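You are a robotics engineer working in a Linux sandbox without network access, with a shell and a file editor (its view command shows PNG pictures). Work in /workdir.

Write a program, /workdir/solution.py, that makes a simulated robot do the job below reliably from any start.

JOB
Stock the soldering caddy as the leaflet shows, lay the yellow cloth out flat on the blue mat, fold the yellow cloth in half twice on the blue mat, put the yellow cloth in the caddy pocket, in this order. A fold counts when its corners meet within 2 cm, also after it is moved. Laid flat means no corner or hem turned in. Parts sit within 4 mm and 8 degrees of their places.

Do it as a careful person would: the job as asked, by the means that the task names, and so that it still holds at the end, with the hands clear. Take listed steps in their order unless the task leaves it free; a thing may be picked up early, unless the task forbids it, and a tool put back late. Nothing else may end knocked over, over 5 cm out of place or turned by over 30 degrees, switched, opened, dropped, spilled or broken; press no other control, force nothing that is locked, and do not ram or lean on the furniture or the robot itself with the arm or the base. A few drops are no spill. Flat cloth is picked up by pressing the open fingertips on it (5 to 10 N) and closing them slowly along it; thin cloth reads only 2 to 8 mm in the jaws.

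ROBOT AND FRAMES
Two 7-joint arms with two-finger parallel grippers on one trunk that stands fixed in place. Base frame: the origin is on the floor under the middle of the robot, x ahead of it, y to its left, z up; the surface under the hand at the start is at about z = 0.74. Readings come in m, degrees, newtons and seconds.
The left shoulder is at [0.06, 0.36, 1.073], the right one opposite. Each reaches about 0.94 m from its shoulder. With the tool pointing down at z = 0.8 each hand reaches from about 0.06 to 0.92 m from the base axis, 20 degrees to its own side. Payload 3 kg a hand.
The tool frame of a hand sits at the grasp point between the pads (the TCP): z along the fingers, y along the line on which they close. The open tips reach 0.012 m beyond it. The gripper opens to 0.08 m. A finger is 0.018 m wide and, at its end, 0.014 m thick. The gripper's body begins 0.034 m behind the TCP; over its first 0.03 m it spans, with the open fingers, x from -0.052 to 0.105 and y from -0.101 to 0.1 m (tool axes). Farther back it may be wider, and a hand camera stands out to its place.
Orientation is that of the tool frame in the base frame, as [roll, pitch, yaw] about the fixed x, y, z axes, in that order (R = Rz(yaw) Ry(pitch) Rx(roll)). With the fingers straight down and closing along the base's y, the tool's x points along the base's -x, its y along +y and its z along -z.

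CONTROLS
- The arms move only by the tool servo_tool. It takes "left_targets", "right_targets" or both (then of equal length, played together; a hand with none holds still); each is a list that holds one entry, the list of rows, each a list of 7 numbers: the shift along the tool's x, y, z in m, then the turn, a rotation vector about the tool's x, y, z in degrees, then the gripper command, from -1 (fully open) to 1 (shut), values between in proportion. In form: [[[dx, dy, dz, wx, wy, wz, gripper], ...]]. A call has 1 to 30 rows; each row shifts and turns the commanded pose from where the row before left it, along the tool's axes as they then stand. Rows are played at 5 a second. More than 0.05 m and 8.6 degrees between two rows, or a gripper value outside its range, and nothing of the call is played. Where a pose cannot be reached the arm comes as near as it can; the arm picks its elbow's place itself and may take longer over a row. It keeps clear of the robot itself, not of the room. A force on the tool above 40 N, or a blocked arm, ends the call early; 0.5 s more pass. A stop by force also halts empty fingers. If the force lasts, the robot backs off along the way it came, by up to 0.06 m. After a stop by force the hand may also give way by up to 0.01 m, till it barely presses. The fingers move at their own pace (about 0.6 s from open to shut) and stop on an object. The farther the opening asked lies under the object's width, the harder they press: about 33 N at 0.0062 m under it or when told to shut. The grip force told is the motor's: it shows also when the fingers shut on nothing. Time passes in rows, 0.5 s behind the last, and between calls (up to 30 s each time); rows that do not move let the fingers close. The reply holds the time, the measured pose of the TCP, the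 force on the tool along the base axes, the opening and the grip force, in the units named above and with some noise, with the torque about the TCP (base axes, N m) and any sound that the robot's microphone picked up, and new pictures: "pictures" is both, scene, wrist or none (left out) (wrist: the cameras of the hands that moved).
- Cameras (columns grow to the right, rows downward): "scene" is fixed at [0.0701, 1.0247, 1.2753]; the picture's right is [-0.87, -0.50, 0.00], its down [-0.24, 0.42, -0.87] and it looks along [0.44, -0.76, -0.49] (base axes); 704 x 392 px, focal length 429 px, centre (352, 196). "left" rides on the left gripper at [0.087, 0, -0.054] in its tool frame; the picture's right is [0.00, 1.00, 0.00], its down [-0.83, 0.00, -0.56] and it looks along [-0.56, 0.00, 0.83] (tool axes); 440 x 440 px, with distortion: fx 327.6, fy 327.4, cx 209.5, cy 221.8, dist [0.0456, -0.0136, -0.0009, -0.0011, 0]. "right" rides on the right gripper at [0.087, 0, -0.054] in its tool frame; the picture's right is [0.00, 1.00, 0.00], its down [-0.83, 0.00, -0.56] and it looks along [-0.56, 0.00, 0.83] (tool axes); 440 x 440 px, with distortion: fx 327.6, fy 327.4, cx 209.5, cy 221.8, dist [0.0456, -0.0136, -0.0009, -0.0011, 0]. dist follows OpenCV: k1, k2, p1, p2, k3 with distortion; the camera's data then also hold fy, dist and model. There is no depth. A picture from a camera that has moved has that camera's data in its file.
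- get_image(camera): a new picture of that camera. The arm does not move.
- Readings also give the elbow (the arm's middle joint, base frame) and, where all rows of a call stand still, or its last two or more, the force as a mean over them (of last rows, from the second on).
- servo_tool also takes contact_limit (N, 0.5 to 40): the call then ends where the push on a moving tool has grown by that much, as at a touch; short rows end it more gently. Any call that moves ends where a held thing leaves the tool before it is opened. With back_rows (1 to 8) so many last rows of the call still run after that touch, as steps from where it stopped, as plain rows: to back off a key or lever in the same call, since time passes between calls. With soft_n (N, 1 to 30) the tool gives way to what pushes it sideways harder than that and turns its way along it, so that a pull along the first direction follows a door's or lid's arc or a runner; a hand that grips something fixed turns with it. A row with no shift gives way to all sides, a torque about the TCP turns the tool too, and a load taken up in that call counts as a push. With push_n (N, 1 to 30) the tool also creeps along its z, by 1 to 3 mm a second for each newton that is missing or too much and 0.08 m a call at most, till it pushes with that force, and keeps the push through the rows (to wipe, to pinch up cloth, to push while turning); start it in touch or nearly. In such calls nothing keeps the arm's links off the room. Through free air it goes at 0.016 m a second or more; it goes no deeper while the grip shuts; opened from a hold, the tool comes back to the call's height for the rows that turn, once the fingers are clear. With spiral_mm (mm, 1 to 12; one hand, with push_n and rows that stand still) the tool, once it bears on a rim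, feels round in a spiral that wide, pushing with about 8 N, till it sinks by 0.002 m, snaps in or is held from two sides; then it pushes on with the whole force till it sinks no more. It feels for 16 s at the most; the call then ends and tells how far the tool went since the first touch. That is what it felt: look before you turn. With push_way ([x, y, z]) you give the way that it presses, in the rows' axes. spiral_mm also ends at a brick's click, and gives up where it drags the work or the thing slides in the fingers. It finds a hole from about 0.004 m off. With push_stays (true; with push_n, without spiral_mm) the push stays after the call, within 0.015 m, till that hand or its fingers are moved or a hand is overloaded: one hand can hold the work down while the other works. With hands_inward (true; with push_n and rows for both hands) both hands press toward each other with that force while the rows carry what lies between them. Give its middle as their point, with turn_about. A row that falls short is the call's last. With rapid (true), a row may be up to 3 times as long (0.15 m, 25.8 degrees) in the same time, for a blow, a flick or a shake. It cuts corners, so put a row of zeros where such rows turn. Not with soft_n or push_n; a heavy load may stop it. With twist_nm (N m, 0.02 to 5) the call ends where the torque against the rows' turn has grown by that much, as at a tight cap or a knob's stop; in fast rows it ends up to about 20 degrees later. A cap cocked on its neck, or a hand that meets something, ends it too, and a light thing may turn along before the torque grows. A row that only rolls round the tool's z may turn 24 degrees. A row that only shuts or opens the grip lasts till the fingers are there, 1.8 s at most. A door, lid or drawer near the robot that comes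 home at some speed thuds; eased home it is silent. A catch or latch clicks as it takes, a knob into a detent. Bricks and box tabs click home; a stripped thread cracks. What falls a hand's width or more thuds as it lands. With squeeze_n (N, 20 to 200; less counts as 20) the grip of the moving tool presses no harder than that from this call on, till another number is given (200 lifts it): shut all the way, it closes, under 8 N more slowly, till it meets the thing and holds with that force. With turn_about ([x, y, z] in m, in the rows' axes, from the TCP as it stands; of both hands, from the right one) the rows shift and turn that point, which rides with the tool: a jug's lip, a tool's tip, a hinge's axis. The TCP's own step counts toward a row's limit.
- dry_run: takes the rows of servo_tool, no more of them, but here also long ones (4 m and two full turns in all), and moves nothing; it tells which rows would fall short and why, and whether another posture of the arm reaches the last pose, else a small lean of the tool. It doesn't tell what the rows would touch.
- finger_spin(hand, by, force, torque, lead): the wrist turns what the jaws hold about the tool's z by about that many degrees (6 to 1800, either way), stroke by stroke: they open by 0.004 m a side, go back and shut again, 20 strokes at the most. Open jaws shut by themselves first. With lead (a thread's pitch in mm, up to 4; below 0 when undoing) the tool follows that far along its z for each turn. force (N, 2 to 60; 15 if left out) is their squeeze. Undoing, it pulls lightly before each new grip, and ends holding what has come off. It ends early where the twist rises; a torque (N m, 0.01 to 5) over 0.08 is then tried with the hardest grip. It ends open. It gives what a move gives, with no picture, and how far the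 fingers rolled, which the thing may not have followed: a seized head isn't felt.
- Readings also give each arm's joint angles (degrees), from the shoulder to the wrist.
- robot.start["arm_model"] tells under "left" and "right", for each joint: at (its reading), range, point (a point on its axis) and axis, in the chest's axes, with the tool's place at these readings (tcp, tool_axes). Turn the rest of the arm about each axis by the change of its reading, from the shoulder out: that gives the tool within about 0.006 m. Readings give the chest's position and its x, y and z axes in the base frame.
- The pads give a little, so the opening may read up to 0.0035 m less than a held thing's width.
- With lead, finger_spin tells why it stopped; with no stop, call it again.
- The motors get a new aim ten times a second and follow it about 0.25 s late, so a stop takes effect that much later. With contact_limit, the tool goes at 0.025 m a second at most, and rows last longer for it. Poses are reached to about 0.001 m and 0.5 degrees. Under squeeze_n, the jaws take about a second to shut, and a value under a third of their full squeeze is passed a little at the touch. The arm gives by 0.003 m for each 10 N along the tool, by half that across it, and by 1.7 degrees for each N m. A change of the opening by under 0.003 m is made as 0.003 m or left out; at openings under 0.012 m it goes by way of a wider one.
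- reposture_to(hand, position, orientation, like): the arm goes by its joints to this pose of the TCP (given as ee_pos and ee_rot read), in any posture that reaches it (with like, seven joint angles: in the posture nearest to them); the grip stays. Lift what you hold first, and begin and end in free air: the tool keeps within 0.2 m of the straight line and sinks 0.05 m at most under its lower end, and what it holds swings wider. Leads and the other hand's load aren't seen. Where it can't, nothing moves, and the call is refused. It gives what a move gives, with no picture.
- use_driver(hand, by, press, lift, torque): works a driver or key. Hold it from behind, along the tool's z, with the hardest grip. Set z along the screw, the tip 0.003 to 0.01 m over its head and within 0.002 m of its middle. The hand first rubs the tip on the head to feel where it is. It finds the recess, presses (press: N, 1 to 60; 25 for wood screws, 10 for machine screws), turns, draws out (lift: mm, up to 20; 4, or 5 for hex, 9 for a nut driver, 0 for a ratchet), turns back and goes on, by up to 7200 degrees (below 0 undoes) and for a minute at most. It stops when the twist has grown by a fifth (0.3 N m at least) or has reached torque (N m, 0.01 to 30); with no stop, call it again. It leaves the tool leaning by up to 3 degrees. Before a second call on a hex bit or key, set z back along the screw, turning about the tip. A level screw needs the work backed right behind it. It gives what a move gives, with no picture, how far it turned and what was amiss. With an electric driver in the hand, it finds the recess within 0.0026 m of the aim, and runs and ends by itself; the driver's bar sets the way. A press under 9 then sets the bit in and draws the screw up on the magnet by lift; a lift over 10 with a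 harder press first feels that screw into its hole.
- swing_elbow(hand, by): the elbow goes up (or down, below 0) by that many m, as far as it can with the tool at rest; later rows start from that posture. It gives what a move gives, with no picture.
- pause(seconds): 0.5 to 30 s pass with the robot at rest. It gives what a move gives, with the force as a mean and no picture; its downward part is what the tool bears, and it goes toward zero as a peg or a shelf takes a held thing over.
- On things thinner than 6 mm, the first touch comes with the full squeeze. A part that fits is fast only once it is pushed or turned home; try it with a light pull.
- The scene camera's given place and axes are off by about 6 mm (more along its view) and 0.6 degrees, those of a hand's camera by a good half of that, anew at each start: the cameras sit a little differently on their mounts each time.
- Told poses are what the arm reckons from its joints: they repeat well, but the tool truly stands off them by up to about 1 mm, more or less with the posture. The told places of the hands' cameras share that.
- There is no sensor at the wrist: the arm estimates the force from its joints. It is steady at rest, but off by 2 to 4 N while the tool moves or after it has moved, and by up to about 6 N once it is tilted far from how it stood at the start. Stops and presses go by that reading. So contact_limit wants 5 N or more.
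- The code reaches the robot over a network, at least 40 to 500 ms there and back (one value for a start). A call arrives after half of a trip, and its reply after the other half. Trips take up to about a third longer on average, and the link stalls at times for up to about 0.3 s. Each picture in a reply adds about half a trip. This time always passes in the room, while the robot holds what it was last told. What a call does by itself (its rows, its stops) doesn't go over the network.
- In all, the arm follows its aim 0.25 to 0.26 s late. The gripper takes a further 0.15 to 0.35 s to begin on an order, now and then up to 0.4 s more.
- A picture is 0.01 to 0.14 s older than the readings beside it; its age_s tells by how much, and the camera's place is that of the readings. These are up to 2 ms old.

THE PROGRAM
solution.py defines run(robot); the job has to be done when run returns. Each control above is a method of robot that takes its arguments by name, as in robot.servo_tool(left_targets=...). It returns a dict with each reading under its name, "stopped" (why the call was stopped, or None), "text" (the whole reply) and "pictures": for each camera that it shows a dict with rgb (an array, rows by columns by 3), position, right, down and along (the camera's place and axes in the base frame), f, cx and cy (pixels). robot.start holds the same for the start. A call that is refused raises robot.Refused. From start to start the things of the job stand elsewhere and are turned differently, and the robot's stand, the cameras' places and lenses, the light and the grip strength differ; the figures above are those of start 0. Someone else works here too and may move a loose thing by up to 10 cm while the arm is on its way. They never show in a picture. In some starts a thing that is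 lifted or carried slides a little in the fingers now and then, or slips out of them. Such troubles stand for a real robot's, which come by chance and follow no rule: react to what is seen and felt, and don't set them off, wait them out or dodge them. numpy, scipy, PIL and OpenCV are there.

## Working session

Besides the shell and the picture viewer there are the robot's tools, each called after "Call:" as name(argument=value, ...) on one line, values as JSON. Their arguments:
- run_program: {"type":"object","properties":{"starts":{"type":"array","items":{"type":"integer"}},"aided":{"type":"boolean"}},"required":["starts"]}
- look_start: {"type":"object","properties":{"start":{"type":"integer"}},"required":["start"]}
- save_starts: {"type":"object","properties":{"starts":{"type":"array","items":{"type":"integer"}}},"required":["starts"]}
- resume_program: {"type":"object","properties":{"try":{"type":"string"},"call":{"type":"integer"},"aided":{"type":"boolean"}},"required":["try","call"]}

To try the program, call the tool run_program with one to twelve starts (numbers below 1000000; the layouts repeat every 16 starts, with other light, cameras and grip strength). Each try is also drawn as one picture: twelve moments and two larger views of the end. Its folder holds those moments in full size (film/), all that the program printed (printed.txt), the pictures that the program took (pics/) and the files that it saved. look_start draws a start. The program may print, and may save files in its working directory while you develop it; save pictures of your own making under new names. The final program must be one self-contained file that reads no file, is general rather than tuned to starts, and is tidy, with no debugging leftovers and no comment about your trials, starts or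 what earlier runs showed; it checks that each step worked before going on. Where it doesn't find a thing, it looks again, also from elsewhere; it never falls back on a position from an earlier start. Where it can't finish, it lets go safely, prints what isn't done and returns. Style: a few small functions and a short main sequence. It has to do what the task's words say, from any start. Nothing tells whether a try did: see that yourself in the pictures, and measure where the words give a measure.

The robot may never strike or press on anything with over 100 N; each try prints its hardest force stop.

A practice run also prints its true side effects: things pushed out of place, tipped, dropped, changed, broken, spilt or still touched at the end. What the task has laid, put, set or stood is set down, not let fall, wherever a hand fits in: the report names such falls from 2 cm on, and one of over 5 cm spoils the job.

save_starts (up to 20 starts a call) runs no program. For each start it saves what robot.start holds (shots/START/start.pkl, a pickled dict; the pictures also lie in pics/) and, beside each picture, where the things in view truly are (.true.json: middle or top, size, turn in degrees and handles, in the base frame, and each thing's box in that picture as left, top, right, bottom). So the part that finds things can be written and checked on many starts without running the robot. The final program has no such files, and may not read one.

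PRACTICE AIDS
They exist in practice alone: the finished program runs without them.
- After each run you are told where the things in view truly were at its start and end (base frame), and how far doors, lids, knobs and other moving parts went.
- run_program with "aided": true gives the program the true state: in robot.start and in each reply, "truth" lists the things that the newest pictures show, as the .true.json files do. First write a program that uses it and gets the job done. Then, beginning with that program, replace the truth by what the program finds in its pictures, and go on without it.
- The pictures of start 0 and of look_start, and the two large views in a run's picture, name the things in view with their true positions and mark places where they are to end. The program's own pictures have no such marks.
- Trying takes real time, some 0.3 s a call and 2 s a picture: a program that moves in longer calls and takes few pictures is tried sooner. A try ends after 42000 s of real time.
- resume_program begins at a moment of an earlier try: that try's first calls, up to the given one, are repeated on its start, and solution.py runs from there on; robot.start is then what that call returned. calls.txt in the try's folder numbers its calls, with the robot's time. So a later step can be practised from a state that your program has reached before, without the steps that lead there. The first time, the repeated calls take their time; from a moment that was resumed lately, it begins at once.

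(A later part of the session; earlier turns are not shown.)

Call:
run_program(starts=[752,753,754,755,756,757,758,759,760,761,762,763], aided=true)

```text
start 752: the program ran to its end; ended at 1237 s after 491 calls; force stops 6, the hardest at 62 N; side effects: none; picture: runs/049_start752/film.png
truly, at the start (base frame, m): cleaner bottle middle [0.698, 0.386, 0.796], turned -94.0 degrees; flux bottle middle [0.765, 0.28, 0.78], turned 42.0 degrees; solder paste jar middle [0.619, 0.386, 0.772], turned -90.0 degrees; solder tube middle [0.535, 0.329, 0.789], turned -87.0 degrees; tip tinner pot middle [0.555, 0.386, 0.767], turned -90.0 degrees; solder mask bottle middle [0.407, 0.283, 0.752], turned 90.0 degrees; swab box middle [0.486, 0.417, 0.788], turned 84.0 degrees; braid box middle [0.491, 0.32, 0.776], turned -90.0 degrees; yellow cloth middle [0.544, -0.3, 0.756], its own corners [[0.636, -0.247, 0.742], [0.602, -0.327, 0.741], [0.504, -0.332, 0.741], [0.467, -0.223, 0.741]], 32% lying open; blue mat top [0.795, 0.095, 0.74], turned 90.0 degrees; caddy pocket top [0.585, 0.041, 0.754], turned -90.0 degrees; soldering caddy middle [0.585, 0.104, 0.761], turned -90.0 degrees; caddy board middle [0.585, 0.17, 0.75], turned -90.0 degrees; caddy leaflet middle [0.909, -0.014, 0.873], turned -92.0 degrees
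truly, at the end (base frame, m): cleaner bottle middle [0.698, 0.386, 0.796], turned -94.0 degrees; flux bottle middle [0.765, 0.28, 0.78], turned 42.0 degrees; solder paste jar middle [0.619, 0.386, 0.772], turned -90.0 degrees; solder tube middle [0.535, 0.329, 0.789], turned -87.0 degrees; tip tinner pot middle [0.555, 0.386, 0.767], turned -90.0 degrees; solder mask bottle middle [0.407, 0.283, 0.752], turned 90.0 degrees; swab box middle [0.486, 0.417, 0.788], turned 84.0 degrees; braid box middle [0.491, 0.32, 0.776], turned -90.0 degrees; yellow cloth middle [0.574, -0.281, 0.742], its own corners [[0.404, -0.174, 0.753], [0.464, -0.448, 0.747], [0.747, -0.397, 0.744], [0.67, -0.127, 0.761]], 95% lying open; blue mat top [0.795, 0.095, 0.74], turned 90.0 degrees; caddy pocket top [0.585, 0.041, 0.754], turned -90.0 degrees; logger box middle [0.525, -0.61, 0.76], turned -87.0 degrees; servo box middle [0.685, -0.61, 0.757], turned -87.0 degrees; brown carton left bottom flap middle [0.485, -0.77, 0.748], turned to 0.0 degrees (shut 90.0, open 0.0); brown carton left wall middle [0.565, -0.77, 0.748], turned to 2.0 degrees (shut 90.0, open 0.0); brown carton left top flap middle [0.645, -0.77, 0.748], turned to 0.0 degrees (shut 90.0, open 0.0)
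truly, parts that move: brown carton left bottom flap turns from 90 (shut) to 0 (open) degrees: 0 at the start, 0 to 0 on the way, 0 at the end; brown carton left wall turns from 90 (shut) to 0 (open) degrees: 2 at the start, 2 to 2 on the way, 2 at the end; brown carton left top flap turns from 90 (shut) to 0 (open) degrees: 0 at the start, 0 to 0 on the way, 0 at the end
UNFINISHED time

start 753: the program ran to its end; ended at 1483 s after 602 calls; force stops 0; side effects: none; picture: runs/049_start753/film.png
truly, at the start (base frame, m): cleaner bottle middle [0.62, 0.485, 0.796], turned 93.0 degrees; flux bottle middle [0.615, 0.404, 0.79], turned -68.0 degrees; solder paste jar middle [0.519, 0.408, 0.772], turned -146.0 degrees; solder tube middle [0.556, 0.461, 0.789], turned -54.0 degrees; tip tinner pot middle [0.533, 0.529, 0.765], turned -121.0 degrees; solder mask bottle middle [0.408, 0.534, 0.776], turned 127.0 degrees; swab box middle [0.638, 0.538, 0.778], turned 165.0 degrees; braid box middle [0.36, 0.431, 0.749], turned -52.0 degrees; yellow cloth middle [0.592, -0.141, 0.757], its own corners [[0.702, -0.122, 0.744], [0.647, -0.193, 0.741], [0.547, -0.156, 0.741], [0.551, -0.037, 0.741]], 28% lying open; blue mat top [0.745, 0.195, 0.74], turned 90.0 degrees; caddy pocket top [0.535, 0.141, 0.754], turned -90.0 degrees; soldering caddy middle [0.535, 0.204, 0.761], turned -90.0 degrees; caddy board middle [0.535, 0.27, 0.75], turned -90.0 degrees; caddy leaflet middle [0.872, 0.161, 0.873], turned -104.0 degrees
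truly, at the end (base frame, m): cleaner bottle middle [0.62, 0.485, 0.796], turned 93.0 degrees; flux bottle middle [0.615, 0.404, 0.79], turned -68.0 degrees; solder paste jar middle [0.519, 0.408, 0.772], turned -146.0 degrees; solder tube middle [0.556, 0.461, 0.789], turned -54.0 degrees; tip tinner pot middle [0.533, 0.529, 0.765], turned -121.0 degrees; solder mask bottle middle [0.408, 0.534, 0.776], turned 127.0 degrees; swab box middle [0.638, 0.538, 0.778], turned 165.0 degrees; braid box middle [0.36, 0.431, 0.749], turned -52.0 degrees; yellow cloth middle [0.56, -0.188, 0.742], its own corners [[0.728, -0.293, 0.741], [0.46, -0.356, 0.76], [0.388, -0.078, 0.752], [0.669, -0.014, 0.747]], 99% lying open; blue mat top [0.745, 0.195, 0.74], turned 90.0 degrees; caddy pocket top [0.535, 0.141, 0.754], turned -90.0 degrees; logger box middle [0.475, -0.51, 0.76], turned -87.0 degrees; servo box middle [0.635, -0.51, 0.757], turned -87.0 degrees; brown carton left bottom flap middle [0.435, -0.67, 0.748], turned to 0.0 degrees (shut 90.0, open 0.0); brown carton left wall middle [0.515, -0.67, 0.748], turned to 2.0 degrees (shut 90.0, open 0.0); brown carton left top flap middle [0.595, -0.67, 0.748], turned to 0.0 degrees (shut 90.0, open 0.0)
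truly, parts that move: brown carton left bottom flap turns from 90 (shut) to 0 (open) degrees: 0 at the start, 0 to 0 on the way, 0 at the end; brown carton left wall turns from 90 (shut) to 0 (open) degrees: 2 at the start, 2 to 2 on the way, 2 at the end; brown carton back bottom flap turns from 90 (shut) to 0 (open) degrees: 0 at the start, 0 to 0 on the way, 0 at the end; brown carton back wall turns from 90 (shut) to 0 (open) degrees: 178 at the start, 178 to 178 on the way, 178 at the end; brown carton front bottom flap turns from 90 (shut) to 0 (open) degrees: 0 at the start, 0 to 0 on the way, 0 at the end; brown carton left top flap turns from 90 (shut) to 0 (open) degrees: 0 at the start, 0 to 0 on the way, 0 at the end
UNFINISHED time

start 754: the program ran to its end; ended at 1606 s after 658 calls; force stops 6, the hardest at 76 N; side effects: none; picture: runs/049_start754/film.png
truly, at the start (base frame, m): cleaner bottle middle [0.662, 0.561, 0.796], turned 57.0 degrees; flux bottle middle [0.697, 0.436, 0.78], turned -139.0 degrees; solder paste jar middle [0.571, 0.524, 0.772], turned -102.0 degrees; solder tube middle [0.462, 0.589, 0.779], turned 14.0 degrees; tip tinner pot middle [0.505, 0.536, 0.767], turned -90.0 degrees; solder mask bottle middle [0.591, 0.586, 0.776], turned 178.0 degrees; swab box middle [0.417, 0.637, 0.752], turned 169.0 degrees; braid box middle [0.359, 0.456, 0.749], turned 122.0 degrees; yellow cloth middle [0.565, -0.079, 0.758], its own corners [[0.669, -0.064, 0.745], [0.614, -0.122, 0.741], [0.529, -0.101, 0.741], [0.509, 0.001, 0.741]], 29% lying open; blue mat top [0.745, 0.245, 0.74], turned 90.0 degrees; caddy pocket top [0.535, 0.191, 0.754], turned -90.0 degrees; soldering caddy middle [0.535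, 0.254, 0.761], turned -90.0 degrees; caddy board middle [0.535, 0.32, 0.75], turned -90.0 degrees; caddy leaflet middle [0.862, 0.331, 0.873], turned -91.0 degrees
truly, at the end (base frame, m): cleaner bottle middle [0.662, 0.561, 0.796], turned 57.0 degrees; flux bottle middle [0.697, 0.436, 0.78], turned -139.0 degrees; solder paste jar middle [0.571, 0.524, 0.772], turned -102.0 degrees; solder tube middle [0.462, 0.589, 0.779], turned 14.0 degrees; tip tinner pot middle [0.505, 0.536, 0.767], turned -90.0 degrees; solder mask bottle middle [0.591, 0.586, 0.776], turned 178.0 degrees; swab box middle [0.417, 0.637, 0.752], turned 169.0 degrees; braid box middle [0.359, 0.456, 0.749], turned 122.0 degrees; yellow cloth middle [0.584, -0.159, 0.743], its own corners [[0.455, 0.001, 0.745], [0.715, -0.029, 0.741], [0.707, -0.304, 0.755], [0.435, -0.285, 0.746]], 93% lying open; blue mat top [0.745, 0.245, 0.74], turned 90.0 degrees; caddy pocket top [0.535, 0.191, 0.754], turned -90.0 degrees; servo box middle [0.635, -0.46, 0.757], turned -87.0 degrees; logger box middle [0.475, -0.46, 0.76], turned -87.0 degrees; screen box middle [0.695, -0.63, 0.755], turned -87.0 degrees; brown carton left top flap middle [0.595, -0.62, 0.748], turned to 0.0 degrees (shut 90.0, open 0.0); brown carton left wall middle [0.515, -0.62, 0.748], turned to 2.0 degrees (shut 90.0, open 0.0)
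truly, parts that move: brown carton left bottom flap turns from 90 (shut) to 0 (open) degrees: 0 at the start, 0 to 0 on the way, 0 at the end; brown carton front bottom flap turns from 90 (shut) to 0 (open) degrees: 0 at the start, 0 to 0 on the way, 0 at the end; brown carton left wall turns from 90 (shut) to 0 (open) degrees: 2 at the start, 2 to 2 on the way, 2 at the end; brown carton back bottom flap turns from 90 (shut) to 0 (open) degrees: 0 at the start, 0 to 0 on the way, 0 at the end; brown carton back wall turns from 90 (shut) to 0 (open) degrees: 178 at the start, 178 to 178 on the way, 178 at the end; brown carton left top flap turns from 90 (shut) to 0 (open) degrees: 0 at the start, 0 to 0 on the way, 0 at the end; brown carton front top flap turns from 90 (shut) to 0 (open) degrees: 0 at the start, 0 to 0 on the way, 0 at the end
UNFINISHED time

start 755: the program ran to its end; ended at 1588 s after 607 calls; force stops 3, the hardest at 50 N; side effects: none; picture: runs/049_start755/film.png
truly, at the start (base frame, m): cleaner bottle middle [0.581, 0.386, 0.796], turned -90.0 degrees; flux bottle middle [0.676, 0.287, 0.754], turned 89.0 degrees; solder paste jar middle [0.514, 0.46, 0.757], turned 4.0 degrees; solder tube middle [0.579, 0.439, 0.779], turned 136.0 degrees; tip tinner pot middle [0.454, 0.431, 0.764], turned -66.0 degrees; solder mask bottle middle [0.436, 0.347, 0.786], turned -58.0 degrees; swab box middle [0.502, 0.327, 0.788], turned 70.0 degrees; braid box middle [0.372, 0.38, 0.776], turned -116.0 degrees; yellow cloth middle [0.447, -0.254, 0.762], its own corners [[0.544, -0.235, 0.741], [0.485, -0.3, 0.741], [0.408, -0.291, 0.741], [0.458, -0.149, 0.76]], 22% lying open; blue mat top [0.695, 0.095, 0.74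], turned 90.0 degrees; caddy pocket top [0.485, 0.041, 0.754], turned -90.0 degrees; caddy leaflet middle [0.793, -0.002, 0.873], turned -83.0 degrees; soldering caddy middle [0.485, 0.104, 0.761], turned -90.0 degrees; caddy board middle [0.485, 0.17, 0.75], turned -90.0 degrees
truly, at the end (base frame, m): cleaner bottle middle [0.581, 0.386, 0.796], turned -90.0 degrees; flux bottle middle [0.676, 0.287, 0.754], turned 89.0 degrees; solder paste jar middle [0.514, 0.46, 0.757], turned 4.0 degrees; solder tube middle [0.579, 0.439, 0.779], turned 136.0 degrees; tip tinner pot middle [0.454, 0.431, 0.764], turned -66.0 degrees; solder mask bottle middle [0.436, 0.347, 0.786], turned -58.0 degrees; swab box middle [0.502, 0.327, 0.788], turned 70.0 degrees; braid box middle [0.372, 0.38, 0.776], turned -116.0 degrees; yellow cloth middle [0.519, -0.279, 0.742], its own corners [[0.413, -0.454, 0.753], [0.361, -0.168, 0.758], [0.634, -0.132, 0.753], [0.693, -0.39, 0.741]], 95% lying open; blue mat top [0.695, 0.095, 0.74], turned 90.0 degrees; caddy pocket top [0.485, 0.041, 0.754], turned -90.0 degrees; logger box middle [0.425, -0.61, 0.76], turned -87.0 degrees; servo box middle [0.585, -0.61, 0.757], turned -87.0 degrees; brown carton left bottom flap middle [0.385, -0.77, 0.748], turned to 0.0 degrees (shut 90.0, open 0.0); brown carton left wall middle [0.465, -0.77, 0.748], turned to 2.0 degrees (shut 90.0, open 0.0); brown carton left top flap middle [0.545, -0.77, 0.748], turned to 0.0 degrees (shut 90.0, open 0.0)
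truly, parts that move: brown carton left top flap turns from 90 (shut) to 0 (open) degrees: 0 at the start, 0 to 0 on the way, 0 at the end; brown carton left bottom flap turns from 90 (shut) to 0 (open) degrees: 0 at the start, 0 to 0 on the way, 0 at the end; brown carton left wall turns from 90 (shut) to 0 (open) degrees: 2 at the start, 2 to 2 on the way, 2 at the end
UNFINISHED time

start 756: the program ran to its end; ended at 1358 s after 547 calls; force stops 1, the hardest at 47 N; side effects: none; picture: runs/049_start756/film.png
truly, at the start (base frame, m): cleaner bottle middle [0.534, 0.547, 0.76], turned -11.0 degrees; flux bottle middle [0.585, 0.339, 0.78], turned -31.0 degrees; solder paste jar middle [0.469, 0.436, 0.772], turned -90.0 degrees; solder tube middle [0.491, 0.521, 0.75], turned 180.0 degrees; tip tinner pot middle [0.376, 0.491, 0.762], turned 155.0 degrees; solder mask bottle middle [0.308, 0.431, 0.786], turned -23.0 degrees; swab box middle [0.26, 0.534, 0.761], turned -48.0 degrees; braid box middle [0.28, 0.377, 0.772], turned 175.0 degrees; yellow cloth middle [0.441, -0.191, 0.756], its own corners [[0.527, -0.11, 0.743], [0.511, -0.207, 0.741], [0.411, -0.234, 0.741], [0.356, -0.118, 0.751]], 32% lying open; blue mat top [0.645, 0.145, 0.74], turned 90.0 degrees; caddy pocket top [0.435, 0.091, 0.754], turned -90.0 degrees; soldering caddy middle [0.435, 0.154, 0.761], turned -90.0 degrees; caddy board middle [0.435, 0.22, 0.75], turned -90.0 degrees; caddy leaflet middle [0.772, 0.101, 0.873], turned -106.0 degrees
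truly, at the end (base frame, m): cleaner bottle middle [0.534, 0.547, 0.76], turned -11.0 degrees; flux bottle middle [0.585, 0.339, 0.78], turned -31.0 degrees; solder paste jar middle [0.469, 0.436, 0.772], turned -90.0 degrees; solder tube middle [0.491, 0.521, 0.75], turned 180.0 degrees; tip tinner pot middle [0.376, 0.491, 0.762], turned 155.0 degrees; solder mask bottle middle [0.308, 0.431, 0.786], turned -23.0 degrees; swab box middle [0.26, 0.534, 0.761], turned -48.0 degrees; braid box middle [0.28, 0.377, 0.772], turned 175.0 degrees; yellow cloth middle [0.475, -0.238, 0.742], its own corners [[0.66, -0.334, 0.744], [0.396, -0.416, 0.741], [0.289, -0.147, 0.749], [0.564, -0.055, 0.751]], 99% lying open; blue mat top [0.645, 0.145, 0.74], turned 90.0 degrees; caddy pocket top [0.435, 0.091, 0.754], turned -90.0 degrees; logger box middle [0.375, -0.56, 0.76], turned -87.0 degrees; servo box middle [0.535, -0.56, 0.757], turned -87.0 degrees; brown carton left bottom flap middle [0.335, -0.72, 0.748], turned to 0.0 degrees (shut 90.0, open 0.0); brown carton left wall middle [0.415, -0.72, 0.748], turned to 2.0 degrees (shut 90.0, open 0.0); brown carton left top flap middle [0.495, -0.72, 0.748], turned to 0.0 degrees (shut 90.0, open 0.0)
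truly, parts that move: brown carton left wall turns from 90 (shut) to 0 (open) degrees: 2 at the start, 2 to 2 on the way, 2 at the end; brown carton left bottom flap turns from 90 (shut) to 0 (open) degrees: 0 at the start, 0 to 0 on the way, 0 at the end; brown carton back wall turns from 90 (shut) to 0 (open) degrees: 178 at the start, 178 to 178 on the way, 178 at the end; brown carton left top flap turns from 90 (shut) to 0 (open) degrees: 0 at the start, 0 to 0 on the way, 0 at the end
UNFINISHED time

start 757: the program ran to its end; ended at 1732 s after 684 calls; force stops 1, the hardest at 50 N; side effects: none; picture: runs/049_start757/film.png
truly, at the start (base frame, m): cleaner bottle middle [0.585, 0.415, 0.796], turned -73.0 degrees; flux bottle middle [0.634, 0.287, 0.78], turned 59.0 degrees; solder paste jar middle [0.483, 0.384, 0.772], turned -107.0 degrees; solder tube middle [0.386, 0.319, 0.789], turned -96.0 degrees; tip tinner pot middle [0.334, 0.278, 0.763], turned -179.0 degrees; solder mask bottle middle [0.54, 0.324, 0.786], turned -116.0 degrees; swab box middle [0.38, 0.496, 0.761], turned 19.0 degrees; braid box middle [0.356, 0.384, 0.776], turned -178.0 degrees; yellow cloth middle [0.423, -0.243, 0.759], its own corners [[0.526, -0.217, 0.741], [0.47, -0.289, 0.741], [0.378, -0.267, 0.741], [0.434, -0.158, 0.785]], 27% lying open; blue mat top [0.695, 0.095, 0.74], turned 90.0 degrees; caddy pocket top [0.485, 0.041, 0.754], turned -90.0 degrees; soldering caddy middle [0.485, 0.104, 0.761], turned -90.0 degrees; caddy board middle [0.485, 0.17, 0.75], turned -90.0 degrees
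truly, at the end (base frame, m): cleaner bottle middle [0.585, 0.415, 0.796], turned -73.0 degrees; flux bottle middle [0.634, 0.287, 0.78], turned 59.0 degrees; solder paste jar middle [0.483, 0.384, 0.772], turned -107.0 degrees; solder tube middle [0.386, 0.319, 0.789], turned -96.0 degrees; tip tinner pot middle [0.334, 0.278, 0.763], turned -179.0 degrees; solder mask bottle middle [0.54, 0.324, 0.786], turned -116.0 degrees; swab box middle [0.38, 0.496, 0.761], turned 19.0 degrees; braid box middle [0.356, 0.384, 0.776], turned -178.0 degrees; yellow cloth middle [0.587, -0.312, 0.743], its own corners [[0.675, -0.166, 0.741], [0.74, -0.414, 0.741], [0.461, -0.412, 0.741], [0.429, -0.18, 0.746]], 87% lying open; blue mat top [0.695, 0.095, 0.74], turned 90.0 degrees; caddy pocket top [0.485, 0.041, 0.754], turned -90.0 degrees; logger box middle [0.425, -0.61, 0.76], turned -87.0 degrees; servo box middle [0.585, -0.61, 0.757], turned -87.0 degrees; brown carton left wall middle [0.465, -0.77, 0.748], turned to 2.0 degrees (shut 90.0, open 0.0); soldering caddy middle [0.485, 0.104, 0.761], turned -90.0 degrees; brown carton left bottom flap middle [0.385, -0.77, 0.748], turned to 0.0 degrees (shut 90.0, open 0.0)
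truly, parts that move: brown carton left bottom flap turns from 90 (shut) to 0 (open) degrees: 0 at the start, 0 to 0 on the way, 0 at the end; brown carton left wall turns from 90 (shut) to 0 (open) degrees: 2 at the start, 2 to 2 on the way, 2 at the end; brown carton front bottom flap turns from 90 (shut) to 0 (open) degrees: 0 at the start, 0 to 0 on the way, 0 at the end; brown carton left top flap turns from 90 (shut) to 0 (open) degrees: 0 at the start, 0 to 0 on the way, 0 at the end
UNFINISHED time

start 758: the program ran to its end; ended at 1278 s after 538 calls; force stops 0; side effects: none; picture: runs/049_start758/film.png
truly, at the start (base frame, m): cleaner bottle middle [0.718, 0.423, 0.76], turned -42.0 degrees; flux bottle middle [0.688, 0.24, 0.78], turned 131.0 degrees; solder paste jar middle [0.372, 0.405, 0.757], turned -141.0 degrees; solder tube middle [0.61, 0.346, 0.789], turned 146.0 degrees; tip tinner pot middle [0.572, 0.274, 0.767], turned 154.0 degrees; solder mask bottle middle [0.484, 0.261, 0.786], turned -13.0 degrees; swab box middle [0.529, 0.35, 0.788], turned -70.0 degrees; braid box middle [0.476, 0.35, 0.776], turned -70.0 degrees; yellow cloth middle [0.498, -0.24, 0.76], its own corners [[0.6, -0.233, 0.742], [0.534, -0.287, 0.741], [0.444, -0.23, 0.741], [0.542, -0.165, 0.749]], 24% lying open; blue mat top [0.745, 0.045, 0.74], turned 90.0 degrees; caddy pocket top [0.535, -0.009, 0.754], turned -90.0 degrees; soldering caddy middle [0.535, 0.054, 0.761], turned -90.0 degrees; caddy board middle [0.535, 0.12, 0.75], turned -90.0 degrees; caddy leaflet middle [0.87, 0.009, 0.873], turned -92.0 degrees
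truly, at the end (base frame, m): cleaner bottle middle [0.718, 0.423, 0.76], turned -42.0 degrees; flux bottle middle [0.688, 0.24, 0.78], turned 131.0 degrees; solder tube middle [0.608, 0.341, 0.789], turned 144.0 degrees; tip tinner pot middle [0.567, 0.271, 0.767], turned 151.0 degrees; solder mask bottle middle [0.479, 0.262, 0.786], turned -15.0 degrees; swab box middle [0.528, 0.349, 0.788], turned -72.0 degrees; braid box middle [0.475, 0.351, 0.776], turned -72.0 degrees; yellow cloth middle [0.61, -0.031, 0.782], its own corners [[0.703, 0.011, 0.741], [0.608, 0.071, 0.763], [0.668, -0.025, 0.741], [0.693, -0.007, 0.741]], 21% lying open; blue mat top [0.745, 0.045, 0.74], turned 90.0 degrees; caddy pocket top [0.519, -0.01, 0.754], turned -92.0 degrees; caddy leaflet middle [0.87, 0.009, 0.873], turned -92.0 degrees; soldering caddy middle [0.521, 0.053, 0.761], turned -92.0 degrees; caddy board middle [0.524, 0.119, 0.75], turned -92.0 degrees
truly, parts that move: brown carton left bottom flap turns from 90 (shut) to 0 (open) degrees: 0 at the start, 0 to 0 on the way, 0 at the end; brown carton left wall turns from 90 (shut) to 0 (open) degrees: 2 at the start, 2 to 2 on the way, 2 at the end; brown carton left top flap turns from 90 (shut) to 0 (open) degrees: 0 at the start, 0 to 0 on the way, 0 at the end
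UNFINISHED time

start 759: the program ran to its end; ended at 1450 s after 619 calls; force stops 0; side effects: none; picture: runs/049_start759/film.png
truly, at the start (base frame, m): cleaner bottle middle [0.609, 0.383, 0.796], turned 0.0 degrees; flux bottle middle [0.635, 0.264, 0.78], turned -74.0 degrees; solder paste jar middle [0.462, 0.419, 0.772], turned -36.0 degrees; solder tube middle [0.504, 0.303, 0.789], turned 1.0 degrees; tip tinner pot middle [0.452, 0.328, 0.767], turned -155.0 degrees; solder mask bottle middle [0.296, 0.262, 0.752], turned 92.0 degrees; swab box middle [0.401, 0.405, 0.788], turned 99.0 degrees; braid box middle [0.37, 0.355, 0.776], turned -12.0 degrees; yellow cloth middle [0.539, -0.231, 0.759], its own corners [[0.642, -0.227, 0.755], [0.581, -0.289, 0.741], [0.487, -0.235, 0.741], [0.551, -0.141, 0.741]], 25% lying open; blue mat top [0.695, 0.095, 0.74], turned 90.0 degrees; caddy pocket top [0.485, 0.041, 0.754], turned -90.0 degrees; soldering caddy middle [0.485, 0.104, 0.761], turned -90.0 degrees; caddy board middle [0.485, 0.17, 0.75], turned -90.0 degrees; caddy leaflet middle [0.812, 0.01, 0.873], turned -83.0 degrees
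truly, at the end (base frame, m): cleaner bottle middle [0.608, 0.382, 0.796], turned -1.0 degrees; flux bottle middle [0.635, 0.264, 0.78], turned -74.0 degrees; solder paste jar middle [0.462, 0.421, 0.772], turned -37.0 degrees; solder tube middle [0.501, 0.305, 0.789], turned 0.0 degrees; tip tinner pot middle [0.45, 0.331, 0.767], turned -156.0 degrees; solder mask bottle middle [0.296, 0.262, 0.752], turned 92.0 degrees; swab box middle [0.4, 0.409, 0.788], turned 98.0 degrees; braid box middle [0.368, 0.359, 0.776], turned -13.0 degrees; yellow cloth middle [0.506, -0.282, 0.745], its own corners [[0.523, -0.133, 0.747], [0.38, -0.352, 0.75], [0.373, -0.355, 0.741], [0.522, -0.132, 0.741]], 46% lying open; blue mat top [0.695, 0.095, 0.74], turned 90.0 degrees; caddy pocket top [0.477, 0.043, 0.754], turned -91.0 degrees; soldering caddy middle [0.478, 0.106, 0.761], turned -91.0 degrees; caddy board middle [0.48, 0.172, 0.75], turned -91.0 degrees; caddy leaflet middle [0.812, 0.01, 0.873], turned -83.0 degrees; logger box middle [0.425, -0.61, 0.76], turned -87.0 degrees
truly, parts that move: brown carton left bottom flap turns from 90 (shut) to 0 (open) degrees: 0 at the start, 0 to 0 on the way, 0 at the end; brown carton left wall turns from 90 (shut) to 0 (open) degrees: 2 at the start, 2 to 2 on the way, 2 at the end; brown carton left top flap turns from 90 (shut) to 0 (open) degrees: 0 at the start, 0 to 0 on the way, 0 at the end
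UNFINISHED time

start 760: the program ran to its end; ended at 1470 s after 613 calls; force stops 3, the hardest at 67 N; side effects: none; picture: runs/049_start760/film.png
truly, at the start (base frame, m): cleaner bottle middle [0.539, 0.45, 0.796], turned 8.0 degrees; flux bottle middle [0.589, 0.323, 0.78], turned 11.0 degrees; solder paste jar middle [0.375, 0.45, 0.772], turned 70.0 degrees; solder tube middle [0.449, 0.485, 0.779], turned -25.0 degrees; tip tinner pot middle [0.49, 0.373, 0.767], turned -19.0 degrees; solder mask bottle middle [0.256, 0.371, 0.752], turned -89.0 degrees; swab box middle [0.391, 0.367, 0.788], turned 5.0 degrees; braid box middle [0.262, 0.426, 0.749], turned 95.0 degrees; yellow cloth middle [0.496, -0.202, 0.757], its own corners [[0.587, -0.156, 0.749], [0.549, -0.227, 0.741], [0.441, -0.249, 0.741], [0.394, -0.144, 0.741]], 25% lying open; blue mat top [0.645, 0.145, 0.74], turned 90.0 degrees; caddy pocket top [0.435, 0.091, 0.754], turned -90.0 degrees; caddy leaflet middle [0.751, 0.06, 0.873], turned -98.0 degrees; soldering caddy middle [0.435, 0.154, 0.761], turned -90.0 degrees; caddy board middle [0.435, 0.22, 0.75], turned -90.0 degrees
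truly, at the end (base frame, m): cleaner bottle middle [0.539, 0.451, 0.796], turned 8.0 degrees; flux bottle middle [0.589, 0.323, 0.78], turned 11.0 degrees; solder paste jar middle [0.375, 0.45, 0.772], turned 70.0 degrees; solder tube middle [0.449, 0.485, 0.779], turned -25.0 degrees; tip tinner pot middle [0.49, 0.373, 0.767], turned -19.0 degrees; solder mask bottle middle [0.256, 0.371, 0.752], turned -89.0 degrees; swab box middle [0.391, 0.367, 0.788], turned 5.0 degrees; braid box middle [0.262, 0.426, 0.749], turned 95.0 degrees; yellow cloth middle [0.536, -0.284, 0.755], its own corners [[0.538, -0.147, 0.751], [0.626, -0.276, 0.751], [0.508, -0.318, 0.747], [0.516, -0.175, 0.742]], 36% lying open; blue mat top [0.645, 0.145, 0.74], turned 90.0 degrees; caddy pocket top [0.435, 0.091, 0.754], turned -90.0 degrees; servo box middle [0.535, -0.56, 0.757], turned -87.0 degrees; logger box middle [0.375, -0.56, 0.76], turned -87.0 degrees; soldering caddy middle [0.435, 0.154, 0.761], turned -90.0 degrees; caddy board middle [0.435, 0.22, 0.75], turned -90.0 degrees; brown carton left top flap middle [0.495, -0.72, 0.748], turned to 0.0 degrees (shut 90.0, open 0.0)
truly, parts that move: brown carton left wall turns from 90 (shut) to 0 (open) degrees: 2 at the start, 2 to 2 on the way, 2 at the end; brown carton left top flap turns from 90 (shut) to 0 (open) degrees: 0 at the start, 0 to 0 on the way, 0 at the end; brown carton left bottom flap turns from 90 (shut) to 0 (open) degrees: 0 at the start, 0 to 0 on the way, 0 at the end
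UNFINISHED time

start 761: the program ran to its end; ended at 1403 s after 602 calls; force stops 2, the hardest at 55 N; side effects: none; picture: runs/049_start761/film.png
truly, at the start (base frame, m): cleaner bottle middle [0.607, 0.485, 0.76], turned -1.0 degrees; flux bottle middle [0.635, 0.283, 0.78], turned -162.0 degrees; solder paste jar middle [0.546, 0.367, 0.772], turned -179.0 degrees; solder tube middle [0.528, 0.412, 0.789], turned -64.0 degrees; tip tinner pot middle [0.453, 0.418, 0.767], turned 157.0 degrees; solder mask bottle middle [0.315, 0.461, 0.752], turned -105.0 degrees; swab box middle [0.391, 0.386, 0.788], turned -90.0 degrees; braid box middle [0.311, 0.388, 0.749], turned 65.0 degrees; yellow cloth middle [0.54, -0.257, 0.757], its own corners [[0.653, -0.233, 0.741], [0.583, -0.3, 0.741], [0.447, -0.271, 0.744], [0.565, -0.203, 0.764]], 26% lying open; blue mat top [0.695, 0.095, 0.74], turned 90.0 degrees; soldering caddy middle [0.485, 0.104, 0.761], turned -90.0 degrees; caddy board middle [0.485, 0.17, 0.75], turned -90.0 degrees; caddy leaflet middle [0.805, 0.22, 0.873], turned -83.0 degrees
truly, at the end (base frame, m): cleaner bottle middle [0.607, 0.485, 0.76], turned -1.0 degrees; flux bottle middle [0.635, 0.283, 0.78], turned -162.0 degrees; solder paste jar middle [0.546, 0.367, 0.772], turned -179.0 degrees; solder tube middle [0.528, 0.412, 0.789], turned -64.0 degrees; tip tinner pot middle [0.453, 0.418, 0.767], turned 157.0 degrees; yellow cloth middle [0.486, -0.229, 0.746], its own corners [[0.502, -0.115, 0.743], [0.592, -0.206, 0.741], [0.484, -0.429, 0.744], [0.599, -0.209, 0.766]], 46% lying open; blue mat top [0.695, 0.095, 0.74], turned 90.0 degrees; logger box middle [0.425, -0.61, 0.76], turned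 -87.0 degrees; servo box middle [0.585, -0.61, 0.757], turned -87.0 degrees; soldering caddy middle [0.485, 0.104, 0.761], turned -90.0 degrees; caddy board middle [0.485, 0.17, 0.75], turned -90.0 degrees; screen box middle [0.645, -0.78, 0.755], turned -87.0 degrees
truly, parts that move: brown carton left bottom flap turns from 90 (shut) to 0 (open) degrees: 0 at the start, 0 to 0 on the way, 0 at the end; brown carton left wall turns from 90 (shut) to 0 (open) degrees: 2 at the start, 2 to 2 on the way, 2 at the end; brown carton left top flap turns from 90 (shut) to 0 (open) degrees: 0 at the start, 0 to 0 on the way, 0 at the end; brown carton front top flap turns from 90 (shut) to 0 (open) degrees: 0 at the start, 0 to 0 on the way, 0 at the end
UNFINISHED time

start 762: the program ran to its end; ended at 1577 s after 643 calls; force stops 5, the hardest at 59 N; side effects: none; picture: runs/049_start762/film.png
truly, at the start (base frame, m): cleaner bottle middle [0.579, 0.349, 0.796], turned -91.0 degrees; flux bottle middle [0.681, 0.302, 0.754], turned -89.0 degrees; solder paste jar middle [0.512, 0.286, 0.772], turned -163.0 degrees; solder tube middle [0.526, 0.421, 0.75], turned 0.0 degrees; tip tinner pot middle [0.332, 0.237, 0.763], turned 77.0 degrees; solder mask bottle middle [0.303, 0.314, 0.752], turned -90.0 degrees; swab box middle [0.42, 0.268, 0.788], turned -129.0 degrees; braid box middle [0.471, 0.389, 0.766], turned -160.0 degrees; yellow cloth middle [0.463, -0.244, 0.758], its own corners [[0.574, -0.269, 0.743], [0.504, -0.306, 0.741], [0.412, -0.228, 0.741], [0.5, -0.181, 0.761]], 28% lying open; blue mat top [0.695, 0.045, 0.74], turned 90.0 degrees; caddy pocket top [0.485, -0.009, 0.754], turned -90.0 degrees; caddy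 leaflet middle [0.807, 0.129, 0.873], turned -93.0 degrees; soldering caddy middle [0.485, 0.054, 0.761], turned -90.0 degrees; caddy board middle [0.485, 0.12, 0.75], turned -90.0 degrees
truly, at the end (base frame, m): cleaner bottle middle [0.579, 0.349, 0.796], turned -91.0 degrees; flux bottle middle [0.681, 0.302, 0.754], turned -89.0 degrees; solder paste jar middle [0.512, 0.286, 0.772], turned -163.0 degrees; solder tube middle [0.526, 0.421, 0.75], turned 0.0 degrees; tip tinner pot middle [0.332, 0.237, 0.763], turned 77.0 degrees; solder mask bottle middle [0.303, 0.314, 0.752], turned -90.0 degrees; swab box middle [0.42, 0.268, 0.788], turned -129.0 degrees; braid box middle [0.471, 0.389, 0.766], turned -160.0 degrees; yellow cloth middle [0.526, -0.323, 0.743], its own corners [[0.415, -0.478, 0.757], [0.678, -0.442, 0.752], [0.649, -0.159, 0.741], [0.375, -0.198, 0.752]], 94% lying open; blue mat top [0.695, 0.045, 0.74], turned 90.0 degrees; caddy pocket top [0.485, -0.009, 0.754], turned -90.0 degrees; logger box middle [0.425, -0.66, 0.76], turned -87.0 degrees; servo box middle [0.585, -0.66, 0.757], turned -87.0 degrees; soldering caddy middle [0.485, 0.054, 0.761], turned -90.0 degrees; brown carton left wall middle [0.465, -0.82, 0.748], turned to 2.0 degrees (shut 90.0, open 0.0); caddy board middle [0.485, 0.12, 0.75], turned -90.0 degrees
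truly, parts that move: brown carton left bottom flap turns from 90 (shut) to 0 (open) degrees: 0 at the start, 0 to 0 on the way, 0 at the end; brown carton left wall turns from 90 (shut) to 0 (open) degrees: 2 at the start, 2 to 2 on the way, 2 at the end; brown carton left top flap turns from 90 (shut) to 0 (open) degrees: 0 at the start, 0 to 0 on the way, 0 at the end
UNFINISHED time

start 763: the program ran to its end; ended at 1692 s after 691 calls; force stops 6, the hardest at 60 N; side effects: none; picture: runs/049_start763/film.png
truly, at the start (base frame, m): cleaner bottle middle [0.631, 0.436, 0.796], turned -90.0 degrees; flux bottle middle [0.69, 0.359, 0.78], turned -88.0 degrees; solder paste jar middle [0.58, 0.371, 0.772], turned -48.0 degrees; solder tube middle [0.55, 0.483, 0.779], turned 134.0 degrees; tip tinner pot middle [0.501, 0.413, 0.767], turned -70.0 degrees; solder mask bottle middle [0.352, 0.442, 0.752], turned -89.0 degrees; swab box middle [0.447, 0.486, 0.778], turned -11.0 degrees; braid box middle [0.38, 0.337, 0.772], turned 28.0 degrees; yellow cloth middle [0.539, -0.233, 0.762], its own corners [[0.631, -0.21, 0.741], [0.572, -0.283, 0.741], [0.487, -0.229, 0.743], [0.583, -0.169, 0.744]], 20% lying open; blue mat top [0.745, 0.145, 0.74], turned 90.0 degrees; caddy pocket top [0.535, 0.091, 0.754], turned -90.0 degrees; soldering caddy middle [0.535, 0.154, 0.761], turned -90.0 degrees; caddy board middle [0.535, 0.22, 0.75], turned -90.0 degrees; caddy leaflet middle [0.837, 0.224, 0.873], turned -91.0 degrees
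truly, at the end (base frame, m): cleaner bottle middle [0.631, 0.436, 0.796], turned -90.0 degrees; flux bottle middle [0.69, 0.359, 0.78], turned -88.0 degrees; solder paste jar middle [0.58, 0.371, 0.772], turned -48.0 degrees; solder tube middle [0.55, 0.483, 0.779], turned 134.0 degrees; tip tinner pot middle [0.501, 0.413, 0.767], turned -70.0 degrees; solder mask bottle middle [0.352, 0.442, 0.752], turned -89.0 degrees; swab box middle [0.447, 0.486, 0.778], turned -11.0 degrees; braid box middle [0.38, 0.337, 0.772], turned 28.0 degrees; yellow cloth middle [0.643, -0.251, 0.745], its own corners [[0.666, -0.154, 0.752], [0.723, -0.191, 0.75], [0.722, -0.186, 0.752], [0.667, -0.162, 0.741]], 30% lying open; blue mat top [0.745, 0.145, 0.74], turned 90.0 degrees; caddy pocket top [0.535, 0.091, 0.754], turned -90.0 degrees; soldering caddy middle [0.535, 0.154, 0.761], turned -90.0 degrees; caddy board middle [0.535, 0.22, 0.75], turned -90.0 degrees; caddy leaflet middle [0.837, 0.224, 0.873], turned -91.0 degrees; servo box middle [0.635, -0.56, 0.757], turned -87.0 degrees
truly, parts that move: brown carton left bottom flap turns from 90 (shut) to 0 (open) degrees: 0 at the start, 0 to 0 on the way, 0 at the end; brown carton left wall turns from 90 (shut) to 0 (open) degrees: 2 at the start, 2 to 2 on the way, 2 at the end; brown carton left top flap turns from 90 (shut) to 0 (open) degrees: 0 at the start, 0 to 0 on the way, 0 at the end; brown carton front top flap turns from 90 (shut) to 0 (open) degrees: 0 at the start, 0 to 0 on the way, 0 at the end
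UNFINISHED time
```

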